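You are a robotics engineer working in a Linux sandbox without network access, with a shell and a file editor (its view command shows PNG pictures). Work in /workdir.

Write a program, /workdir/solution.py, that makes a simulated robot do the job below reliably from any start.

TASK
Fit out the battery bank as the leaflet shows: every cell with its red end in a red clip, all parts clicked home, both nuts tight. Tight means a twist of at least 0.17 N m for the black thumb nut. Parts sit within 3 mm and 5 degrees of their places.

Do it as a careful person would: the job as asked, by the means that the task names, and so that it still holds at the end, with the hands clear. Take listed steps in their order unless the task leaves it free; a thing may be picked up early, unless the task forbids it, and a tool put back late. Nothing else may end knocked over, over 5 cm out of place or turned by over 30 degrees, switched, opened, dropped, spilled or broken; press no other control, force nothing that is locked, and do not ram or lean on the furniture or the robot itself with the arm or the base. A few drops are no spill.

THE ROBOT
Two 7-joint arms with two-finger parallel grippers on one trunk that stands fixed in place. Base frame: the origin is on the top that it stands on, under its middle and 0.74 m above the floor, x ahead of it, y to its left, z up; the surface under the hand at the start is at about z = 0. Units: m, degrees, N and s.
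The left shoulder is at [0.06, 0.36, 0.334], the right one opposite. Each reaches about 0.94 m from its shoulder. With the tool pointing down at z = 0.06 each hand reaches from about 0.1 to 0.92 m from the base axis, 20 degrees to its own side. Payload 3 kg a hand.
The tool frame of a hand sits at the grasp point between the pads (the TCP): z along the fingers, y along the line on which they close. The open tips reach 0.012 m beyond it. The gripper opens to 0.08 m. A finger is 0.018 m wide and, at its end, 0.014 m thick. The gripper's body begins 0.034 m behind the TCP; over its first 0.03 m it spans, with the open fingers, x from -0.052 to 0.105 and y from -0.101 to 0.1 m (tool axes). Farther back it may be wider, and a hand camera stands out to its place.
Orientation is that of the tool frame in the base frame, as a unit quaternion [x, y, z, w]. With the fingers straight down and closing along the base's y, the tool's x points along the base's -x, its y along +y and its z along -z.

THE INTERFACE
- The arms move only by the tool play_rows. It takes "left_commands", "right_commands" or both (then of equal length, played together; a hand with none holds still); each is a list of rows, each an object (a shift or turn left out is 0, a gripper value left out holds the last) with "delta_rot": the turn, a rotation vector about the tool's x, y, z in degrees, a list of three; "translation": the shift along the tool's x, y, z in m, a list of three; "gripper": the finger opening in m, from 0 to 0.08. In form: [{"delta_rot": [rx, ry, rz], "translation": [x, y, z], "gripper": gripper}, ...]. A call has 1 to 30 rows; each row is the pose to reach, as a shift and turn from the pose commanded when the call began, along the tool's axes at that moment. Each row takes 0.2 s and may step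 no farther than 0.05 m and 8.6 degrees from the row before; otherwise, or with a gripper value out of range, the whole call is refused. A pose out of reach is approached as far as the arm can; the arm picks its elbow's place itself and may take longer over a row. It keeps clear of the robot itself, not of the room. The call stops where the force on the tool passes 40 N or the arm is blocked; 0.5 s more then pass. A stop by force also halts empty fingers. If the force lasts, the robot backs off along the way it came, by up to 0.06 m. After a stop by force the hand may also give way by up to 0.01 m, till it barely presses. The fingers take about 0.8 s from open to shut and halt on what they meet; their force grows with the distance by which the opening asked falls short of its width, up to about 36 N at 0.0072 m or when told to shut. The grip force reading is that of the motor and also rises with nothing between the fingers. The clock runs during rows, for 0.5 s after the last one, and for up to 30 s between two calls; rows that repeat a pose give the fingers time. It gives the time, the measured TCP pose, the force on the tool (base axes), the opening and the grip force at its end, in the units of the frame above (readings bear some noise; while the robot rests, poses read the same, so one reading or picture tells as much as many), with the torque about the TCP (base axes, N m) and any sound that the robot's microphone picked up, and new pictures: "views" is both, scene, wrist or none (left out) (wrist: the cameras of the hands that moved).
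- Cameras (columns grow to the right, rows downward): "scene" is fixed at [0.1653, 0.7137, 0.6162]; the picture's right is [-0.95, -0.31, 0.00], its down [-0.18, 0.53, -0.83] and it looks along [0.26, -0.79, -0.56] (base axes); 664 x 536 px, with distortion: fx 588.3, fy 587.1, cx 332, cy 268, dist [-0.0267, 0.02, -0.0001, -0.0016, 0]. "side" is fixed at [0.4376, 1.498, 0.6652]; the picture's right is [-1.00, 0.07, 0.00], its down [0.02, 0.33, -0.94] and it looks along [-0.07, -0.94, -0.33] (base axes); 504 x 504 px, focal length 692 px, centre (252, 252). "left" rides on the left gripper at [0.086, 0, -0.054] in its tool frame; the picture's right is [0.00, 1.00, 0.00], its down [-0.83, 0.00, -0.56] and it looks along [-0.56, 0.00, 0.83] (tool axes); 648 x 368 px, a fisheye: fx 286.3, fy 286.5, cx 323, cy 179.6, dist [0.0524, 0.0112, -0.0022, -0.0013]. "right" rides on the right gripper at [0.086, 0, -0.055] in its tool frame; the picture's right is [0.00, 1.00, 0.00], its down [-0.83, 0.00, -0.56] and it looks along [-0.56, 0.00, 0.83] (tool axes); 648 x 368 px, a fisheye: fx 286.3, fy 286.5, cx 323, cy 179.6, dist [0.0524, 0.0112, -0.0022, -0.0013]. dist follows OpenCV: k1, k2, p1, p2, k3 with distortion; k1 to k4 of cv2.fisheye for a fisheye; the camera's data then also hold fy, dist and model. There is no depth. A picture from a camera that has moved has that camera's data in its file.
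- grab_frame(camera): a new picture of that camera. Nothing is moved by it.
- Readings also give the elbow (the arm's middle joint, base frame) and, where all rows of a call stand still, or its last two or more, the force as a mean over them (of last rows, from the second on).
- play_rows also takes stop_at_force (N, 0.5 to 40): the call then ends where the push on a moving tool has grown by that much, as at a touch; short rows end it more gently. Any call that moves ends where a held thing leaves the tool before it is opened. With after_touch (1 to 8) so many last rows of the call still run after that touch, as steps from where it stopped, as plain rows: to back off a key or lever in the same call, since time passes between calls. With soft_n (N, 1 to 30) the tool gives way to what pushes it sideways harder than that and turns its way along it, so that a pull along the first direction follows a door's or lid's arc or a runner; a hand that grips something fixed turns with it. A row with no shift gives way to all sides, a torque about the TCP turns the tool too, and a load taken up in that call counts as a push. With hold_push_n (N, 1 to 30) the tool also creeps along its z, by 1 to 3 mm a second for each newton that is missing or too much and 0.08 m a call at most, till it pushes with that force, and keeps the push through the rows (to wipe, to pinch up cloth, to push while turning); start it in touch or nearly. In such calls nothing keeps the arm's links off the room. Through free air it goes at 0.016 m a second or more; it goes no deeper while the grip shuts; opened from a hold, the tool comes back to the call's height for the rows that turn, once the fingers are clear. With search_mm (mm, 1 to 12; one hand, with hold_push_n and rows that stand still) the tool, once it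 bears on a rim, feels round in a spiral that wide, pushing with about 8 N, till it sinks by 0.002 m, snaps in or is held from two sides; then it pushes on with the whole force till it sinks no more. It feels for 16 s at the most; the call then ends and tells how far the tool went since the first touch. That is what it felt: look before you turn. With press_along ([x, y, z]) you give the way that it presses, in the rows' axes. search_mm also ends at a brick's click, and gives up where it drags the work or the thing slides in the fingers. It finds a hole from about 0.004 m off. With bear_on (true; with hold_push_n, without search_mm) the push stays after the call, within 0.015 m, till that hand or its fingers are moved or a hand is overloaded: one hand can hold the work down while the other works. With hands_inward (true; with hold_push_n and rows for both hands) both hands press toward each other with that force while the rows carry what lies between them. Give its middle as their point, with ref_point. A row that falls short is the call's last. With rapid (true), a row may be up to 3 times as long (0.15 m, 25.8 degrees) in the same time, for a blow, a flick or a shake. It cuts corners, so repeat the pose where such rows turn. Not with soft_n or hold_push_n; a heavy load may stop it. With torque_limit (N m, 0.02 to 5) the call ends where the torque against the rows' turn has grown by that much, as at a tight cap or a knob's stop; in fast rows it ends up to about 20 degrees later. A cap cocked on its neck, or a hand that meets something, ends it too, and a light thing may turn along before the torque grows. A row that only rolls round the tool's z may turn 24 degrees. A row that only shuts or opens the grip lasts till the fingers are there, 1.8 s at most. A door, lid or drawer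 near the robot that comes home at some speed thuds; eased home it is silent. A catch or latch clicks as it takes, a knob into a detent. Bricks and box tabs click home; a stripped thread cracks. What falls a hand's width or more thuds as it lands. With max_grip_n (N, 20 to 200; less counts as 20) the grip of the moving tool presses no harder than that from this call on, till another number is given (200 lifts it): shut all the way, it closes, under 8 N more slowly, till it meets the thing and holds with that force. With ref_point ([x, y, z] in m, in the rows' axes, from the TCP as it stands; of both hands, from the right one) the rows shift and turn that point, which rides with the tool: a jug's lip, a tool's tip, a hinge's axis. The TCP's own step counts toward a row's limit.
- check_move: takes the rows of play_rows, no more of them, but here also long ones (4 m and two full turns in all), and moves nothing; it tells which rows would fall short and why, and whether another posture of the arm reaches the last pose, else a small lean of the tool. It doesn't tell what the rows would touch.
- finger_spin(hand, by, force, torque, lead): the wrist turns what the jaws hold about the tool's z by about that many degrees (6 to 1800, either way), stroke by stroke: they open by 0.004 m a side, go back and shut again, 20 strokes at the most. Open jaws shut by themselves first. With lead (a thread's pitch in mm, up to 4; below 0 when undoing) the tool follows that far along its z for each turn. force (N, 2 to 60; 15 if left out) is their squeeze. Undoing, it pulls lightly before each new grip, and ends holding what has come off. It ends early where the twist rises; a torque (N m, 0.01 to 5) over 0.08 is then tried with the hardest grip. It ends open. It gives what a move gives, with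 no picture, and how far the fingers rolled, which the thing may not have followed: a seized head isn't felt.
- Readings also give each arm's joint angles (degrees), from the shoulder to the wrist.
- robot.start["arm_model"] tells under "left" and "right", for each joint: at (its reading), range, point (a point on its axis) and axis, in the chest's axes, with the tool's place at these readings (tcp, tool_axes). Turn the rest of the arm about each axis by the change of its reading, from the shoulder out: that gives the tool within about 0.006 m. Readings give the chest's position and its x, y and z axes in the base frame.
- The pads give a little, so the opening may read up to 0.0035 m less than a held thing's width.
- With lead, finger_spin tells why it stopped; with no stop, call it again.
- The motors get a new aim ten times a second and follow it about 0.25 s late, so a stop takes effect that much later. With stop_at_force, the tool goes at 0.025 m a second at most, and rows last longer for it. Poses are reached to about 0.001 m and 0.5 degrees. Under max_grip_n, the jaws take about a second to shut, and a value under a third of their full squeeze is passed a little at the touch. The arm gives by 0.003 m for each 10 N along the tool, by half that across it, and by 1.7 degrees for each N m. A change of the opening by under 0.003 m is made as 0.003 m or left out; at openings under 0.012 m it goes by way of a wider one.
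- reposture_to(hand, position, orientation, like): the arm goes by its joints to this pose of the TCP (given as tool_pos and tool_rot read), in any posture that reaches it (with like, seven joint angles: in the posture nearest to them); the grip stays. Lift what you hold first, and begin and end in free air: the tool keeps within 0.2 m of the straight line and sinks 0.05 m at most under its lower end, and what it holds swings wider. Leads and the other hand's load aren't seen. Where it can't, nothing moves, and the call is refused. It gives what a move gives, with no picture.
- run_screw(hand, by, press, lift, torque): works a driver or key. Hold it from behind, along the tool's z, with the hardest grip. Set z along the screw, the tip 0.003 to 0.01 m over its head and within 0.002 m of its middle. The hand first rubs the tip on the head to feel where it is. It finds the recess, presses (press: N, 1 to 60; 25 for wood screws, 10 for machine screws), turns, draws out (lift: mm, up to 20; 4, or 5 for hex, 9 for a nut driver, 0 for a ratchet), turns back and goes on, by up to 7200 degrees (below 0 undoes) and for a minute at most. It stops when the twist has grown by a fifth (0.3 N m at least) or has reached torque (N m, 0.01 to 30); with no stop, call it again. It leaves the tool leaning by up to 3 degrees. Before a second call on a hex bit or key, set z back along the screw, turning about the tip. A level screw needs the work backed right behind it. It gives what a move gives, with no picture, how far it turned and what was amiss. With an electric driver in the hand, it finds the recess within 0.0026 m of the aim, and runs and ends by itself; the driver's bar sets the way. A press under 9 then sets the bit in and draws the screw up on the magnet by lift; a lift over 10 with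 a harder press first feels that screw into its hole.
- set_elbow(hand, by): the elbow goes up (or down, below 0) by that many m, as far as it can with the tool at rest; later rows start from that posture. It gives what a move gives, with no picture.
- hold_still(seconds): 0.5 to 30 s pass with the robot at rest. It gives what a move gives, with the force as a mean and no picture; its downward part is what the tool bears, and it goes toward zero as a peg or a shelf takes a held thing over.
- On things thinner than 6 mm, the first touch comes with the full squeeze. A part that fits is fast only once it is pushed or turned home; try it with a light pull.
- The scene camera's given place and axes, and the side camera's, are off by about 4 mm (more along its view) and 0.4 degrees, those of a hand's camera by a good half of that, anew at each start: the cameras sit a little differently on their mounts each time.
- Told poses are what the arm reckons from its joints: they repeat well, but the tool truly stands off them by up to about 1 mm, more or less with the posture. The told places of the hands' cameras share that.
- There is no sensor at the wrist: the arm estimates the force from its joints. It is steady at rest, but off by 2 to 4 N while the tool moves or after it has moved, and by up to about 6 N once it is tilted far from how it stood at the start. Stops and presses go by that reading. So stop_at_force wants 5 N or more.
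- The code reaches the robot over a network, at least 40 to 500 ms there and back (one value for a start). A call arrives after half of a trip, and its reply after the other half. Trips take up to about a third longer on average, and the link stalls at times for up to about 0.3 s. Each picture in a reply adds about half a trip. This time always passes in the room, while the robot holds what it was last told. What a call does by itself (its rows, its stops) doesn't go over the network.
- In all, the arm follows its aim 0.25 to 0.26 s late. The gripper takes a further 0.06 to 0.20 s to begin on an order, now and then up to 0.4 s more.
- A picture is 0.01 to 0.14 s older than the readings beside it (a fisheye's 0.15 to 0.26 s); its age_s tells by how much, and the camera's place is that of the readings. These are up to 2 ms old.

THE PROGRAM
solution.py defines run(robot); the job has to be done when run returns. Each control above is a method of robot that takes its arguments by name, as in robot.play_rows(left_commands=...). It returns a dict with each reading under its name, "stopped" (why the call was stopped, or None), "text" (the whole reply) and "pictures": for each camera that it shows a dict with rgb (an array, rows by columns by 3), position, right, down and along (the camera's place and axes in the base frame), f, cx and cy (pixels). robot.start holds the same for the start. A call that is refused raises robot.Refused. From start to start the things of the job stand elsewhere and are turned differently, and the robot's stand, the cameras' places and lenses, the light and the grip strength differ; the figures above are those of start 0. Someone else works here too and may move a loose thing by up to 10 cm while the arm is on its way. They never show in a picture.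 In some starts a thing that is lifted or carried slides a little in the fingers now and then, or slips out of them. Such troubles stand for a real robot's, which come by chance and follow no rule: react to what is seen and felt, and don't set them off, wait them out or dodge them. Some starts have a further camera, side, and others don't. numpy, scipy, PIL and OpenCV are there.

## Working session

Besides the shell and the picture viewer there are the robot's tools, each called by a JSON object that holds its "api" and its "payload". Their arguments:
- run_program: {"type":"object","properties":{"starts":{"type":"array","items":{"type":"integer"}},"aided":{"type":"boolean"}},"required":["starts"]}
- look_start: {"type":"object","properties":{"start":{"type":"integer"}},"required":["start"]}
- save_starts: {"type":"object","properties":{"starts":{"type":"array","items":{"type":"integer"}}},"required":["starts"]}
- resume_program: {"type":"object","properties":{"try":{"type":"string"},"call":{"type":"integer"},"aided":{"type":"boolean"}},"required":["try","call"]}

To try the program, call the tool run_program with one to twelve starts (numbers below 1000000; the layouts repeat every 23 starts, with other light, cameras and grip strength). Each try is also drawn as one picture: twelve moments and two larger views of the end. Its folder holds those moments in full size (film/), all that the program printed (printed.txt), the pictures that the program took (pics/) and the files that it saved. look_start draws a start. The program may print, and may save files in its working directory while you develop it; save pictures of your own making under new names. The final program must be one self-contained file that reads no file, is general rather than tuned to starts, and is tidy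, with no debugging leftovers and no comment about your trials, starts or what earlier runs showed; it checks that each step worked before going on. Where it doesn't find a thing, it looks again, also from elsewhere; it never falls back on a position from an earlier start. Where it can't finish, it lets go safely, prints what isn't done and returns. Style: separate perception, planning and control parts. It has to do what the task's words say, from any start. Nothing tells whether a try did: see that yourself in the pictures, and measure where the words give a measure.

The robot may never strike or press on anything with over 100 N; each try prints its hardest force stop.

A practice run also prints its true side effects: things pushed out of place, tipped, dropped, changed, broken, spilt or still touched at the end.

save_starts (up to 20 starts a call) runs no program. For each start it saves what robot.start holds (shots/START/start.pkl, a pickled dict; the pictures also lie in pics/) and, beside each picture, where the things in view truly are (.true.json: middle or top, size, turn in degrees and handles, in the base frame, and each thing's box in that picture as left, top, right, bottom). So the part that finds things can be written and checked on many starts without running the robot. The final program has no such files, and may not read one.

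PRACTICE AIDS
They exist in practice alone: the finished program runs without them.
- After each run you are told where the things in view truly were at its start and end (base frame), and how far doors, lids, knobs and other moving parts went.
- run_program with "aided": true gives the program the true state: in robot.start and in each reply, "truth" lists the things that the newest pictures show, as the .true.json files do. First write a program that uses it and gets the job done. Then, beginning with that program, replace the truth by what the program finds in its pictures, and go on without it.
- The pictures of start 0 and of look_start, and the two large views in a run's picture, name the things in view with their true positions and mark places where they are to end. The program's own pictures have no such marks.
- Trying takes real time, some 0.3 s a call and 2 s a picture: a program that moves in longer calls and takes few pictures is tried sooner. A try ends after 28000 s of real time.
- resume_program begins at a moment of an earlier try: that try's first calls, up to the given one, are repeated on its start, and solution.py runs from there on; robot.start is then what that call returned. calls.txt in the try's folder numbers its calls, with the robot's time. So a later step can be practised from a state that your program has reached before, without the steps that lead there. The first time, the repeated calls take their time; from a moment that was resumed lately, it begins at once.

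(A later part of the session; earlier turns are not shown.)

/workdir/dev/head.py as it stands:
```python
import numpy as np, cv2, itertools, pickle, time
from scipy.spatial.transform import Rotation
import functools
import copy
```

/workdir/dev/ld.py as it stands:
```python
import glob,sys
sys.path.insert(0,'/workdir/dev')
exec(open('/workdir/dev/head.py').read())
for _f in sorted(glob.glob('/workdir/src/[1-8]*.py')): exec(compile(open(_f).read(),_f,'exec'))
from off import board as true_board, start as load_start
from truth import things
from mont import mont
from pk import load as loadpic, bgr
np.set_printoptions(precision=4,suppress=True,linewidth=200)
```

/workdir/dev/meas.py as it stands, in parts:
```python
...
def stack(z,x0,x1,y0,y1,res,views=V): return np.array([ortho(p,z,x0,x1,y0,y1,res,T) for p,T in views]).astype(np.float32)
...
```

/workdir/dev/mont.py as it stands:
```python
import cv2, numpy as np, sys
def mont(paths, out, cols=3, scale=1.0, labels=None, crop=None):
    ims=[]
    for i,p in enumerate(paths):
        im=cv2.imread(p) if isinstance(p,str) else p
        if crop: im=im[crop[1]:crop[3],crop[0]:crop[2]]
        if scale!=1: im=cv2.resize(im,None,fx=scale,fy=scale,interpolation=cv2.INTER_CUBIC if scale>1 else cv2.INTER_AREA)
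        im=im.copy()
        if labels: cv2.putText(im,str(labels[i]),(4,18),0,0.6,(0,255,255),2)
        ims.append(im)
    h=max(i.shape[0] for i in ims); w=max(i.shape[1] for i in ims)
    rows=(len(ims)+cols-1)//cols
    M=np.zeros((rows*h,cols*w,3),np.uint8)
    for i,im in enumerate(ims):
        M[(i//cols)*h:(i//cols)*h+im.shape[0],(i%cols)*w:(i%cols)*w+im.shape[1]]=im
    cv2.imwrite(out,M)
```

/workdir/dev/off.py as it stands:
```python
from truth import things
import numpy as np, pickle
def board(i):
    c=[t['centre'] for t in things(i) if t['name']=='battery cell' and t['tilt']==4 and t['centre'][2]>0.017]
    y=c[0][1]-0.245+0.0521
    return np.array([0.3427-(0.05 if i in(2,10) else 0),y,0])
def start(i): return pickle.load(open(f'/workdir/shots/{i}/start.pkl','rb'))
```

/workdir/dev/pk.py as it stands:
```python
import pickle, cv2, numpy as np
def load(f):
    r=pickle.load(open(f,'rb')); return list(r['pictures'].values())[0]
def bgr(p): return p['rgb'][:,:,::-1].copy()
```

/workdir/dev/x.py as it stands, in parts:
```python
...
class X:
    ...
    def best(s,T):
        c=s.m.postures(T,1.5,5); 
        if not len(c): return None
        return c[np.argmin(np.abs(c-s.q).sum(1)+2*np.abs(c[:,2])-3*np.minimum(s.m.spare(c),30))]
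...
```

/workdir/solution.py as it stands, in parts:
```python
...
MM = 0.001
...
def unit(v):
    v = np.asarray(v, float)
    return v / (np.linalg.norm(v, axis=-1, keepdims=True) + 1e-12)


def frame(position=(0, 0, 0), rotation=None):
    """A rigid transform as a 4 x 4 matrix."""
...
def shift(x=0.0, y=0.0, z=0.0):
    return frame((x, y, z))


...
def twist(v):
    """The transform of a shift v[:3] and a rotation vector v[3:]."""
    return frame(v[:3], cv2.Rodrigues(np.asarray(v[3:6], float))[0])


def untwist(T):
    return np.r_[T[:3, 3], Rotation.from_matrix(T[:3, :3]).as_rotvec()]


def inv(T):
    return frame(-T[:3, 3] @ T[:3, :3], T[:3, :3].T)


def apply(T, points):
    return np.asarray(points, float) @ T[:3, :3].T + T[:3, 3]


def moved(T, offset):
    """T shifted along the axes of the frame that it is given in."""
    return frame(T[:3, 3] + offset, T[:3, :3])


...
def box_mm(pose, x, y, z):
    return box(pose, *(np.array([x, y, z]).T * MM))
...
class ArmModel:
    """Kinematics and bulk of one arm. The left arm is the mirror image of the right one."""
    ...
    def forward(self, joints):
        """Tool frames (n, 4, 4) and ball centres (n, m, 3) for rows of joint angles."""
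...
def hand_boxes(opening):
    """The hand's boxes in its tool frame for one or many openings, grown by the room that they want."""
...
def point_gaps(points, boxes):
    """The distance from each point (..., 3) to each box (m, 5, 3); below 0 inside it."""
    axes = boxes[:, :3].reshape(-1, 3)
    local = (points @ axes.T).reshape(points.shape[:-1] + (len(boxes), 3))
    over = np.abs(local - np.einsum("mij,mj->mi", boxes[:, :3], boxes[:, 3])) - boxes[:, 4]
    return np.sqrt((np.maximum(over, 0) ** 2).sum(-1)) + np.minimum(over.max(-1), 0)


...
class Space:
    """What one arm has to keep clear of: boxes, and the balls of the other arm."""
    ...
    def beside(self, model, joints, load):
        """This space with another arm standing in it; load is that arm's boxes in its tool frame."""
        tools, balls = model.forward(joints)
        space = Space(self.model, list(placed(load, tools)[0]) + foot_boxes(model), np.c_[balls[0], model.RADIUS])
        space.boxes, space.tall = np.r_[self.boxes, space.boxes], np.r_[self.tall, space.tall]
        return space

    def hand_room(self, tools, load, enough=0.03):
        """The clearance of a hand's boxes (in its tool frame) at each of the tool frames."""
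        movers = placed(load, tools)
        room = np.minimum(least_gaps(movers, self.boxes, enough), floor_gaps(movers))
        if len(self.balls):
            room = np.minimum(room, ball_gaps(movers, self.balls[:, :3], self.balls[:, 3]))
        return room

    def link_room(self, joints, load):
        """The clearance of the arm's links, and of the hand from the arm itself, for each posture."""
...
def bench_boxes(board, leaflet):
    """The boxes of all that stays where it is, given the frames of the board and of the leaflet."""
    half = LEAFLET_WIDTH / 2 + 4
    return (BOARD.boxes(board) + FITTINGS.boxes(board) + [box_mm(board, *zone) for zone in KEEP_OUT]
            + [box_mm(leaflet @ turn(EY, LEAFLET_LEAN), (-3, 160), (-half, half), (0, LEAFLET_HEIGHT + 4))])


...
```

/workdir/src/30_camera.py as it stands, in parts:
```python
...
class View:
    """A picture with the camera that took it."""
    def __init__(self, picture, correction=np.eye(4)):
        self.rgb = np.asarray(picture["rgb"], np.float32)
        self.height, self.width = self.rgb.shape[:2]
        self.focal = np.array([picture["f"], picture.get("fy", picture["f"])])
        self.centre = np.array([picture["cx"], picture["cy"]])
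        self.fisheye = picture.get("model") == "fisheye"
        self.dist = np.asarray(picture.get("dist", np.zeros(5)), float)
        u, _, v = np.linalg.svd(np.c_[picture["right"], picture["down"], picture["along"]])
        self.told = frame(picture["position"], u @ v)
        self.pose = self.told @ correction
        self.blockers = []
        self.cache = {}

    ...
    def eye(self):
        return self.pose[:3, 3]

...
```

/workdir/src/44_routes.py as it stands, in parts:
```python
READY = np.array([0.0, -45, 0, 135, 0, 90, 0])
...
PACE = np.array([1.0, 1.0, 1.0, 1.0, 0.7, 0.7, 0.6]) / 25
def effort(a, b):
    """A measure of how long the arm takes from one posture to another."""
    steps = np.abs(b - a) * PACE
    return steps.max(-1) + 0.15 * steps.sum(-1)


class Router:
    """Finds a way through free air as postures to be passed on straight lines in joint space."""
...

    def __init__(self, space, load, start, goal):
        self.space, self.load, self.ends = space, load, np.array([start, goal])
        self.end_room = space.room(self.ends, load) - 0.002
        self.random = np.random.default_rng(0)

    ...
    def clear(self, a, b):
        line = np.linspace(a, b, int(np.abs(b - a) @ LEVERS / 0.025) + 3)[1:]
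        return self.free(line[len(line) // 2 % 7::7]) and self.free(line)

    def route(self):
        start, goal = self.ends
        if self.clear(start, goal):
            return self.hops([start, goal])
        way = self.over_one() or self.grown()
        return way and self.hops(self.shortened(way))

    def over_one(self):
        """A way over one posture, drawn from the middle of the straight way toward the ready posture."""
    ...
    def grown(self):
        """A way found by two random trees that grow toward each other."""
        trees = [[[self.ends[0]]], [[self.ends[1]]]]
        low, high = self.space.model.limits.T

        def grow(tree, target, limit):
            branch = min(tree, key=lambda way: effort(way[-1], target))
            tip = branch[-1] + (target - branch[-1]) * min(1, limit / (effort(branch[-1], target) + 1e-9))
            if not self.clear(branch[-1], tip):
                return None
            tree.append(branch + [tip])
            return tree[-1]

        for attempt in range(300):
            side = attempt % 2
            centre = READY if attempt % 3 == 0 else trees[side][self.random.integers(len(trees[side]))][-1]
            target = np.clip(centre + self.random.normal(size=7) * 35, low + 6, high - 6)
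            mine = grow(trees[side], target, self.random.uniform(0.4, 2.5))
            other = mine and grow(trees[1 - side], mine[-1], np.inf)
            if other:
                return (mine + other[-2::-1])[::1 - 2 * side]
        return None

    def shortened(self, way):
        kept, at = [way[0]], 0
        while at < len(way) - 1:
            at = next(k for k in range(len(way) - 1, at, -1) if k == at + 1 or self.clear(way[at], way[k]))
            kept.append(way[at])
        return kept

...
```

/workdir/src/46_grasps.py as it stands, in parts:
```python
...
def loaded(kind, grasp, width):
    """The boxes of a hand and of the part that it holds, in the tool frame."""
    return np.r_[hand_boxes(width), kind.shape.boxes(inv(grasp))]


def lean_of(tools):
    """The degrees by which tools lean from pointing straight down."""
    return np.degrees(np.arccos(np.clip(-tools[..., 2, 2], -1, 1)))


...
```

```bash
cd /workdir && cat > src/49_viewpoints.py <<'E'


# ======================================================================================
# Planning: where to look from
# ======================================================================================

def in_sight(target, eyes, boxes, balls, width=0.012):
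    """Whether a target is in free sight of each eye, past boxes and balls."""
    shares = np.geomspace(0.12, 0.9, 12)[:, None]
    points = target + (eyes[:, None] - target) * shares
    free = (point_gaps(points, boxes).min(2) > width * shares[:, 0]).all(1)
    if len(balls):
        free &= (np.linalg.norm(points[:, :, None] - balls[:, :3], axis=-1) - balls[:, 3]).min((1, 2)) > width
    return free


def viewpoint(space, mount, load, joints, target, distance, rise, earlier, random):
    """A posture from which a hand camera sees the target, unlike the earlier cameras; with its cost.

    distance (m) and rise (degrees) tell how far off and how high above the target the camera should be.
    """
    count = 500
    bearing = random.uniform(0, 2 * np.pi, count)
    rises = np.radians(np.clip(rise + random.normal(size=count) * 11, 28, 89))
    toward = np.c_[np.cos(bearing) * np.cos(rises), np.sin(bearing) * np.cos(rises), np.sin(rises)]
    stretch = np.exp(np.abs(random.normal(size=count)) * 0.4)
    eyes = target + toward * (distance * stretch)[:, None]
    askew = random.uniform(-1, 1, (count, 2)) * [11, 24]
    across = unit(np.cross(random.normal(size=(count, 3)), toward))
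    cameras = np.tile(np.eye(4), (count, 1, 1))
    cameras[:, :3, :3] = (np.stack([across, np.cross(across, toward), -toward], 2)
                          @ Rotation.from_euler("xy", askew - [3, 0], degrees=True).as_matrix())
    cameras[:, :3, 3] = eyes
    tools = cameras @ inv(mount)
    costs = 5 * np.log(stretch) + ((np.degrees(rises) - rise) / 16) ** 2 + (lean_of(tools) / 60) ** 2
    for camera in earlier:
        apart = np.degrees(np.arccos(np.clip(toward @ unit(camera[:3, 3] - target), -1, 1)))
        rolled = np.degrees(np.arccos(np.clip(cameras[:, :3, 0] @ camera[:3, 0], -1, 1)))
        costs += 5 * np.maximum(1 - apart / (1.5 * (90 - rise) + 5), 0) + np.maximum(1 - rolled / 90, 0)
    usable = (space.hand_room(tools, load) > 0.022) & in_sight(target, eyes, space.boxes, space.balls)
    found = []
    for k in [k for k in np.argsort(costs) if usable[k]]:
        postures = space.model.postures(tools[k], 4, 8)
        postures = postures[postures[:, 3] > 42]
        trouble = 0.45 * effort(joints, postures) + 0.15 * effort(READY, postures)
        found += [(costs[k] + trouble[i], postures[i], k) for i in np.argsort(trouble)[:7:3]]
        if len(found) > 150:
            break
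    for cost, posture, k in sorted(found, key=lambda f: f[0]):
        own = np.c_[space.model.forward(posture)[1][0], space.model.RADIUS][ArmModel.LINK < 6]
        if space.link_room(posture, load)[0] > 0.02 and in_sight(target, eyes[k:k + 1], space.boxes, own)[0]:
            return cost, posture
    return np.inf, None
E
cat > src/50_control.py <<'E'
# ======================================================================================
# Control: one arm
# ======================================================================================

class Trouble(Exception):
    """A step did not go as it should."""


def as_list(values):
    return [float(v) for v in values]


class Arm:
    """One arm with its hand and camera. Poses are in the frame that both arms share."""

    def __init__(self, robot, hand):
        self.robot, self.hand = robot, hand
        self.model = ArmModel(robot.start, hand)
        self.offset, self.correction = np.zeros(3), np.eye(4)
        self.held = None
        self.read(robot.start)
        self.aim = self.told
        self.mount = inv(self.told) @ View(robot.start["pictures"][hand]).told

    def read(self, reply):
        hand = self.hand
        self.told = frame(reply[hand + "_tool_pos"], Rotation.from_quat(reply[hand + "_tool_rot"]).as_matrix())
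        self.joints = np.array(reply[hand + "_joint angles"])
        self.width, self.force = reply[hand + "_width"], np.array(reply[hand + "_ft_force"])
        self.torque = np.array(reply[hand + "_wrist_torque"])
        self.stopped, self.heard = reply.get("stopped"), str(reply.get("heard", ""))

    @property
    def pose(self):
        return moved(self.told, self.offset)

    @property
    def load(self):
        """The boxes of the hand and of what it holds, in the tool frame."""
        return loaded(self.held.kind, self.held.grasp, self.width) if self.held else hand_boxes(self.width)

    def hop(self, joints):
        """Goes to a posture by the joints; tells whether the robot took the order."""
        aim = moved(self.model.tool(joints), -self.offset)
        try:
            self.read(self.robot.reposture_to(hand=self.hand, position=as_list(aim[:3, 3]), like=as_list(joints),
                                              orientation=as_list(Rotation.from_matrix(aim[:3, :3]).as_quat())))
        except self.robot.Refused:
            return False
        self.aim = self.told if self.stopped else aim
        return True

    def play(self, rows, **options):
        reply = self.robot.play_rows(**{self.hand + "_commands": rows}, **options)
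        self.read(reply)
        return reply

    def line(self, *legs, opening=None, rest=0, **options):
        """Moves the tool along straight legs, each a pose and a speed (m/s), then rests for so many rows."""
        rows, back, last = [], inv(self.aim), np.zeros(6)
        for tool, speed in legs:
            step = untwist(back @ moved(tool, -self.offset))
            count = int(max(np.linalg.norm((step - last)[:3]) / (0.2 * speed), np.linalg.norm((step - last)[3:]) / 0.1) + 0.95)
            rows += list(np.linspace(last, step, max(count, 1) + 1)[1:])
            last = step
        rows = [{"translation": as_list(row[:3]), "delta_rot": as_list(np.degrees(row[3:]))} for row in rows + [last] * rest]
        if opening is not None:
            rows[0]["gripper"] = float(opening)
        if len(rows) > 30:
            middle = self.aim @ twist(np.r_[rows[29]["translation"], np.radians(rows[29]["delta_rot"])])
            self.play(rows[:30], **options)
            self.aim = self.told if self.stopped else middle
            return self.stopped or self.line(legs[-1], rest=rest, **options)
        self.play(rows, **options)
        self.aim = self.told if self.stopped or "hold_push_n" in options else self.aim @ twist(last)
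        return self.stopped

    def grip(self, opening):
        self.play([{"gripper": float(opening)}])
        if self.stopped:
            self.aim = self.told

    def look(self):
        picture = self.robot.grab_frame(camera=self.hand)["pictures"][self.hand]
        view = View(picture, self.correction)
        view.pose = moved(view.pose, self.offset)
        view.hand = self.hand
        return view
E
cat > src/52_crew.py <<'E'


# ======================================================================================
# Control: both arms on the bench
# ======================================================================================

class Crew:
    """Moves the two arms, one at a time, clear of each other and of the boxes that obstacles() gives."""

    def __init__(self, robot, obstacles):
        self.arms = {hand: Arm(robot, hand) for hand in HANDS}
        self.obstacles = obstacles
        self.random = np.random.default_rng(1)

    def other(self, arm):
        return self.arms[OTHER[arm.hand]]

    def space(self, arm, other_joints=None):
        other = self.other(arm)
        return Space(arm.model, self.obstacles()).beside(
            other.model, other.joints if other_joints is None else other_joints, other.load)

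    def travel(self, arm, goal, load=None):
        """Takes an arm through free air to a posture."""
        load = arm.load if load is None else load
        space = self.space(arm)
        for attempt in range(8):
            router = Router(space, load, arm.joints, goal, attempt)
            hops = router.route(straight=attempt < 3)
            if hops is None and attempt > 0:
                break
            for hop in hops or ():
                if not router.clear(arm.joints, hop) or not arm.hop(hop):
                    break
                if arm.stopped:
                    raise Trouble(f"the {arm.hand} arm was stopped on its way: {arm.stopped}")
                if hop is hops[-1]:
                    return
        raise Trouble(f"the {arm.hand} arm has no way to where it is needed")

    def park(self, arm):
        if np.abs(arm.joints - READY)[:6].max() > 3:
            self.travel(arm, np.r_[READY[:6], np.clip(arm.joints[6], -45, 45)])

    def look_at(self, target, distance, rise, earlier=(), hands=HANDS):
        """Takes a picture of a spot from a new side, with whichever hand gets there best."""
        options = []
        for hand in hands:
            arm = self.arms[hand]
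            cost, posture = viewpoint(self.space(arm, READY), arm.mount, arm.load, arm.joints, target, distance, rise,
                                      [view.pose for view in earlier], self.random)
            if posture is not None:
                options.append((cost + 0.45 * effort(self.other(arm).joints[:6].tolist() + [0], READY), posture, arm))
        if not options:
            return None
        _, posture, arm = min(options, key=lambda option: option[0])
        self.park(self.other(arm))
        self.travel(arm, posture)
        return self.look(arm)

    def look(self, arm):
        """A picture from where the hand is, with what is known to stand in its way."""
        view = arm.look()
        view.joints = {hand: (a.joints, a.width, a.pose) for hand, a in self.arms.items()}
        return view
E
python - <<'E'
p='/workdir/src/44_routes.py'; s=open(p).read()
s=s.replace("def __init__(self, space, load, start, goal):","def __init__(self, space, load, start, goal, seed=0):").replace("default_rng(0)","default_rng(seed)")
s=s.replace('''    def route(self):
        start, goal = self.ends
        if self.clear(start, goal):
            return self.hops([start, goal])
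        way = self.over_one() or self.grown()
        return way and self.hops(self.shortened(way))''','''    def route(self, straight=True):
        start, goal = self.ends
        way = [start, goal] if straight and self.clear(start, goal) else self.over_one() or self.grown()
        return way and self.hops(way)''').replace("return (mine + other[-2::-1])[::1 - 2 * side]","return self.shortened((mine + other[-2::-1])[::1 - 2 * side])")
s=s.replace("steps = np.abs(b - a) * PACE","steps = np.abs(np.subtract(b, a)) * PACE")
open(p,'w').write(s)
p='/workdir/src/30_camera.py'; s=open(p).read()
s=s.replace('''        self.blockers = []
''','''        self.picture, self.blockers = picture, []
''')
open(p,'w').write(s)
E
cat > dev/xb.sh <<'E'
#!/bin/bash
cd /workdir; cat dev/head.py src/[1-5]*.py dev/x.py $1 > solution.py
E
cat > dev/e2.py <<'E'
def run(robot):
    s=robot.start
    c=[t['centre'] for t in s['truth'] if t['name']=='battery cell' and t['tilt']==4 and t['centre'][2]>0.017]
    xs=[x[0] for x in c]; bx=0.3427 if min(abs(x-0.378) for x in xs)<0.003 else 0.2927
    b=shift(bx,c[0][1]-0.245+0.0521); truth={}
    def obstacles(): return bench_boxes(b,b@shift(0.235,-0.03))+bench_boxes(b,b@shift(0.235,-0.10))[-1:]+[box_mm(b,(-300,400),(-600,300),(0,36))]
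    crew=Crew(robot,obstacles); out=[]
    g=robot.grab_frame
    def grab(camera):
        r=g(camera=camera)
        for t in r['truth']: truth[(t['name'],tuple(t['centre']))]=t
        return r
    robot.grab_frame=grab
    for t in s['truth']: truth[(t['name'],tuple(t['centre']))]=t
    def keep(tag,v):
        if v is None: print('no view',tag); return
        out.append(dict(tag=tag,hand=v.hand,picture=v.picture,joints=v.joints)); return v
    for h,a in crew.arms.items(): a.hop(np.array([0,-40,0,125,0,126,0.]) if 0 else READY)
    for h,a in crew.arms.items():
        a.hop(np.array([(18 if h=='left' else 18),-33,0,126,0,121,10.])); keep('high',crew.look(a)); print(a.pose[:3,3],out[-1]['picture']['position'],out[-1]['picture']['along']); 
    for h in HANDS:
        vs=[]
        for d,r in((0.26,75),(0.17,62),(0.17,62),(0.17,62)):
            v=keep('calib',crew.look_at(apply(b,(0,0,0.045)),d,r,vs,(h,)))
            if v: vs.append(v)
    for p in((-170,150),(170,130),(-190,-150),(160,-180),(-120,-440),(170,-440)):
        keep('survey',crew.look_at(apply(b,np.r_[p,40]*MM),0.27,78))
    print('t',robot.hold_still(seconds=0.5)['time'])
    todo=[t for t in truth.values() if not(t['name']=='battery cell' and t['centre'][2]>0.017 and t['tilt']==4)]
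    for t in sorted(todo,key=lambda t:t['centre'][1]):
        vs=[]; n=1 if t['name'] in('battery cell','cell cover','black thumb nut') else 3
        for k in range(n):
            try: v=keep(t['name'],crew.look_at(np.array(t['centre'])*[1,1,0]+[0,0,0.045],0.13,55,vs))
            except Trouble as e: print(e); continue
            if v: vs.append(v)
    print('t',robot.hold_still(seconds=0.5)['time'],len(out))
    pickle.dump(dict(views=out,truth=list(truth.values()),board=b),open('data.pkl','wb'))
E
dev/xb.sh dev/e2.py; python - <<'E'
exec(open('/workdir/dev/ld.py').read())
s=load_start(0); m=ArmModel(s,'left'); T=m.tool(np.array([18,-33,0,126,0,121,10.])); print(T, T[:3,:3]@[-0.56,0,0.83])
for q6 in (50,60,70): T=m.tool(np.array([18,-15,0,115,0,q6+60,18.])); print(T[:3,3], apply(T,[0.086,0,-0.054]),T[:3,:3]@[-0.56,0,0.83])
E
```

```text
[[-0.8301  0.1674 -0.5318  0.2901]
 [ 0.0871  0.9811  0.1728  0.2851]
 [ 0.5507  0.0971 -0.829   0.4852]
 [ 0.      0.      0.      1.    ]] [ 0.0235  0.0946 -0.9965]
[0.4052 0.2477 0.4517] [0.3553 0.236  0.5393] [ 0.0975  0.1503 -0.9851]
[0.3688 0.2595 0.4598] [0.334  0.2429 0.5538] [-0.0659  0.2034 -0.9782]
[0.3342 0.2708 0.4745] [0.3153 0.249  0.5718] [-0.2256  0.2553 -0.9415]
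```

{"api": "run_program", "payload": {"starts": [0,9,10,17], "aided": true}}

```text
start 0: the program ran to its end; ended at 166 s after 104 calls; force stops 0; side effects: none; picture: runs/012_start0/film.png
truly, at the start (base frame, m): cell cover middle [0.493, 0.03, 0.011], turned -90.0 degrees; yellow fuse middle [0.311, -0.406, 0.005], turned -95.0 degrees; green fuse middle [0.563, -0.164, 0.005], turned 48.0 degrees; orange fuse middle [0.531, -0.245, 0.005], turned -10.0 degrees; blue fuse middle [0.492, -0.172, 0.005], turned 50.0 degrees; black relay middle [0.438, -0.107, 0.014], turned 52.0 degrees; purple relay middle [0.142, 0.051, 0.014], turned -137.0 degrees; volt meter middle [0.286, -0.182, 0.014], turned 178.0 degrees; charging module middle [0.162, -0.257, 0.015], turned -14.0 degrees; isolator link middle [0.601, -0.261, 0.008], turned -162.0 degrees; battery cell middle [0.262, 0.245, 0.018], turned -90.0 degrees; battery cell middle [0.3, 0.245, 0.018], turned 90.0 degrees; battery cell middle [0.34, 0.245, 0.018], turned -90.0 degrees; battery cell middle [0.378, 0.245, 0.018], turned -90.0 degrees; battery cell middle [0.416, 0.245, 0.018], turned 90.0 degrees; battery cell middle [0.54, 0.168, 0.011], turned -4.0 degrees
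truly, at the end (base frame, m): cell cover middle [0.493, 0.03, 0.011], turned -90.0 degrees; yellow fuse middle [0.311, -0.406, 0.005], turned -95.0 degrees; green fuse middle [0.563, -0.164, 0.005], turned 48.0 degrees; orange fuse middle [0.531, -0.245, 0.005], turned -10.0 degrees; blue fuse middle [0.492, -0.172, 0.005], turned 50.0 degrees; black relay middle [0.438, -0.107, 0.014], turned 52.0 degrees; purple relay middle [0.142, 0.051, 0.014], turned -137.0 degrees; volt meter middle [0.286, -0.182, 0.014], turned 178.0 degrees; charging module middle [0.162, -0.257, 0.015], turned -14.0 degrees; isolator link middle [0.601, -0.261, 0.008], turned -162.0 degrees; battery cell middle [0.262, 0.245, 0.018], turned -90.0 degrees; battery cell middle [0.3, 0.245, 0.018], turned 90.0 degrees; battery cell middle [0.34, 0.245, 0.018], turned -90.0 degrees; battery cell middle [0.378, 0.245, 0.018], turned -90.0 degrees; battery cell middle [0.416, 0.245, 0.018], turned 90.0 degrees; battery cell middle [0.54, 0.168, 0.011], turned -4.0 degrees
[0.2902 0.2847 0.4851] [0.2473 0.2827 0.5777] [ 0.0288  0.0937 -0.9952]
[ 0.2905 -0.2853  0.4847] [ 0.2489 -0.2817  0.5777] [ 0.0257 -0.0943 -0.9952]
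t 57.2
t 165.5 45

start 9: the program ran to its end; ended at 150 s after 104 calls; force stops 0; side effects: none; picture: runs/012_start9/film.png
truly, at the start (base frame, m): cell cover middle [0.485, -0.489, 0.011], turned -89.0 degrees; yellow fuse middle [0.426, -0.673, 0.005], turned 99.0 degrees; green fuse middle [0.378, -0.883, 0.005], turned -43.0 degrees; orange fuse middle [0.162, -0.449, 0.005], turned -102.0 degrees; blue fuse middle [0.178, -0.657, 0.005], turned 86.0 degrees; black relay middle [0.137, -0.771, 0.014], turned -48.0 degrees; purple relay middle [0.438, -0.874, 0.014], turned -62.0 degrees; volt meter middle [0.435, -0.633, 0.014], turned -4.0 degrees; charging module middle [0.534, -0.737, 0.015], turned 71.0 degrees; isolator link middle [0.243, -0.685, 0.008], turned -176.0 degrees; battery cell middle [0.209, -0.24, 0.015], turned 7.0 degrees; battery cell middle [0.3, -0.255, 0.018], turned 90.0 degrees; battery cell middle [0.34, -0.255, 0.018], turned -90.0 degrees; battery cell middle [0.378, -0.255, 0.018], turned -90.0 degrees; battery cell middle [0.416, -0.255, 0.018], turned 90.0 degrees; battery cell middle [0.439, -0.352, 0.01], turned -47.0 degrees
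truly, at the end (base frame, m): cell cover middle [0.485, -0.489, 0.011], turned -89.0 degrees; yellow fuse middle [0.426, -0.673, 0.005], turned 99.0 degrees; green fuse middle [0.378, -0.883, 0.005], turned -43.0 degrees; orange fuse middle [0.162, -0.449, 0.005], turned -102.0 degrees; blue fuse middle [0.178, -0.657, 0.005], turned 86.0 degrees; black relay middle [0.137, -0.771, 0.014], turned -48.0 degrees; purple relay middle [0.438, -0.874, 0.014], turned -62.0 degrees; volt meter middle [0.435, -0.633, 0.014], turned -4.0 degrees; charging module middle [0.534, -0.737, 0.015], turned 71.0 degrees; isolator link middle [0.243, -0.685, 0.008], turned -176.0 degrees; battery cell middle [0.209, -0.24, 0.015], turned 7.0 degrees; battery cell middle [0.3, -0.255, 0.018], turned 90.0 degrees; battery cell middle [0.34, -0.255, 0.018], turned -90.0 degrees; battery cell middle [0.378, -0.255, 0.018], turned -90.0 degrees; battery cell middle [0.416, -0.255, 0.018], turned 90.0 degrees; battery cell middle [0.439, -0.352, 0.01], turned -47.0 degrees
[0.2906 0.2853 0.4853] [0.2473 0.2832 0.5781] [ 0.0284  0.0927 -0.9953]
[ 0.2899 -0.2853  0.4854] [ 0.2493 -0.2838  0.5777] [ 0.0265 -0.0956 -0.995 ]
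t 56.5
t 149.8 46

start 10: the program ran to its end; ended at 188 s after 103 calls; force stops 0; side effects: none; picture: runs/012_start10/film.png
truly, at the start (base frame, m): cell cover middle [0.444, -0.429, 0.011], turned -85.0 degrees; yellow fuse middle [0.123, -0.751, 0.005], turned 38.0 degrees; green fuse middle [0.085, -0.567, 0.005], turned -105.0 degrees; orange fuse middle [0.415, -0.864, 0.005], turned 27.0 degrees; blue fuse middle [0.143, -0.667, 0.005], turned 104.0 degrees; black relay middle [0.488, -0.816, 0.014], turned 156.0 degrees; purple relay middle [0.097, -0.495, 0.014], turned 115.0 degrees; volt meter middle [0.046, -0.77, 0.014], turned 67.0 degrees; charging module middle [0.435, -0.619, 0.013], turned -53.0 degrees; isolator link middle [0.273, -0.81, 0.008], turned 120.0 degrees; battery cell middle [0.139, -0.219, 0.011], turned 34.0 degrees; battery cell middle [0.25, -0.205, 0.018], turned 90.0 degrees; battery cell middle [0.29, -0.205, 0.018], turned -90.0 degrees; battery cell middle [0.328, -0.205, 0.018], turned -90.0 degrees; battery cell middle [0.366, -0.205, 0.018], turned 90.0 degrees; battery cell middle [0.443, -0.283, 0.011], turned 7.0 degrees
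truly, at the end (base frame, m): cell cover middle [0.444, -0.429, 0.011], turned -85.0 degrees; yellow fuse middle [0.123, -0.751, 0.005], turned 38.0 degrees; green fuse middle [0.085, -0.567, 0.005], turned -105.0 degrees; orange fuse middle [0.415, -0.864, 0.005], turned 27.0 degrees; blue fuse middle [0.143, -0.667, 0.005], turned 104.0 degrees; black relay middle [0.488, -0.816, 0.014], turned 156.0 degrees; purple relay middle [0.097, -0.495, 0.014], turned 115.0 degrees; volt meter middle [0.046, -0.77, 0.014], turned 67.0 degrees; charging module middle [0.435, -0.619, 0.013], turned -53.0 degrees; isolator link middle [0.273, -0.81, 0.008], turned 120.0 degrees; battery cell middle [0.139, -0.219, 0.011], turned 34.0 degrees; battery cell middle [0.25, -0.205, 0.018], turned 90.0 degrees; battery cell middle [0.29, -0.205, 0.018], turned -90.0 degrees; battery cell middle [0.328, -0.205, 0.018], turned -90.0 degrees; battery cell middle [0.366, -0.205, 0.018], turned 90.0 degrees; battery cell middle [0.443, -0.283, 0.011], turned 7.0 degrees
[0.2902 0.2851 0.4858] [0.2484 0.2836 0.5786] [ 0.0249  0.0919 -0.9955]
[ 0.2908 -0.2852  0.4856] [ 0.247  -0.2838  0.5782] [ 0.0263 -0.0977 -0.9949]
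t 67.0
t 187.7 46

start 17: the program ran to its end; ended at 181 s after 103 calls; force stops 0; side effects: none; picture: runs/012_start17/film.png
truly, at the start (base frame, m): cell cover middle [0.49, -0.465, 0.011], turned -86.0 degrees; yellow fuse middle [0.488, -0.666, 0.005], turned -108.0 degrees; green fuse middle [0.155, -0.811, 0.005], turned -81.0 degrees; orange fuse middle [0.229, -0.898, 0.005], turned 163.0 degrees; blue fuse middle [0.166, -0.641, 0.005], turned -98.0 degrees; black relay middle [0.188, -0.703, 0.014], turned -41.0 degrees; purple relay middle [0.157, -0.474, 0.014], turned 159.0 degrees; volt meter middle [0.523, -0.785, 0.013], turned -141.0 degrees; charging module middle [0.419, -0.685, 0.018], turned -50.0 degrees; isolator link middle [0.382, -0.901, 0.008], turned -84.0 degrees; battery cell middle [0.179, -0.254, 0.011], turned -84.0 degrees; battery cell middle [0.3, -0.255, 0.018], turned 90.0 degrees; battery cell middle [0.34, -0.255, 0.018], turned -90.0 degrees; battery cell middle [0.378, -0.255, 0.018], turned -90.0 degrees; battery cell middle [0.416, -0.255, 0.019], turned 90.0 degrees; battery cell middle [0.573, -0.254, 0.011], turned 91.0 degrees
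truly, at the end (base frame, m): cell cover middle [0.49, -0.465, 0.011], turned -86.0 degrees; yellow fuse middle [0.488, -0.666, 0.005], turned -108.0 degrees; green fuse middle [0.155, -0.811, 0.005], turned -81.0 degrees; orange fuse middle [0.229, -0.898, 0.005], turned 163.0 degrees; blue fuse middle [0.166, -0.641, 0.005], turned -98.0 degrees; black relay middle [0.188, -0.703, 0.014], turned -41.0 degrees; purple relay middle [0.157, -0.474, 0.014], turned 159.0 degrees; volt meter middle [0.523, -0.785, 0.013], turned -141.0 degrees; charging module middle [0.419, -0.685, 0.018], turned -50.0 degrees; isolator link middle [0.382, -0.901, 0.008], turned -84.0 degrees; battery cell middle [0.179, -0.254, 0.011], turned -84.0 degrees; battery cell middle [0.3, -0.255, 0.018], turned 90.0 degrees; battery cell middle [0.34, -0.255, 0.018], turned -90.0 degrees; battery cell middle [0.378, -0.255, 0.018], turned -90.0 degrees; battery cell middle [0.416, -0.255, 0.019], turned 90.0 degrees; battery cell middle [0.573, -0.254, 0.011], turned 91.0 degrees
[0.2904 0.2852 0.4857] [0.2485 0.2828 0.5785] [ 0.024   0.0949 -0.9952]
[ 0.2898 -0.2854  0.4854] [ 0.2492 -0.2823  0.5778] [ 0.0268 -0.0945 -0.9952]
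t 70.1
t 180.6 46
```

```bash
cd /workdir
cat >> dev/ld.py <<'E'
def data(i):
    return pickle.load(open(sorted(glob.glob(f'/workdir/runs/*_start{i}/data.pkl'))[-1],'rb'))
E
python - <<'E'
exec(open('dev/ld.py').read())
d=data(10); V=d['views']
mont([bgr(v['picture']) for v in V[:20]],'view/a.png',4,0.75,[v['tag']+v['hand'][0] for v in V])
E
```

```text
(no output)
```

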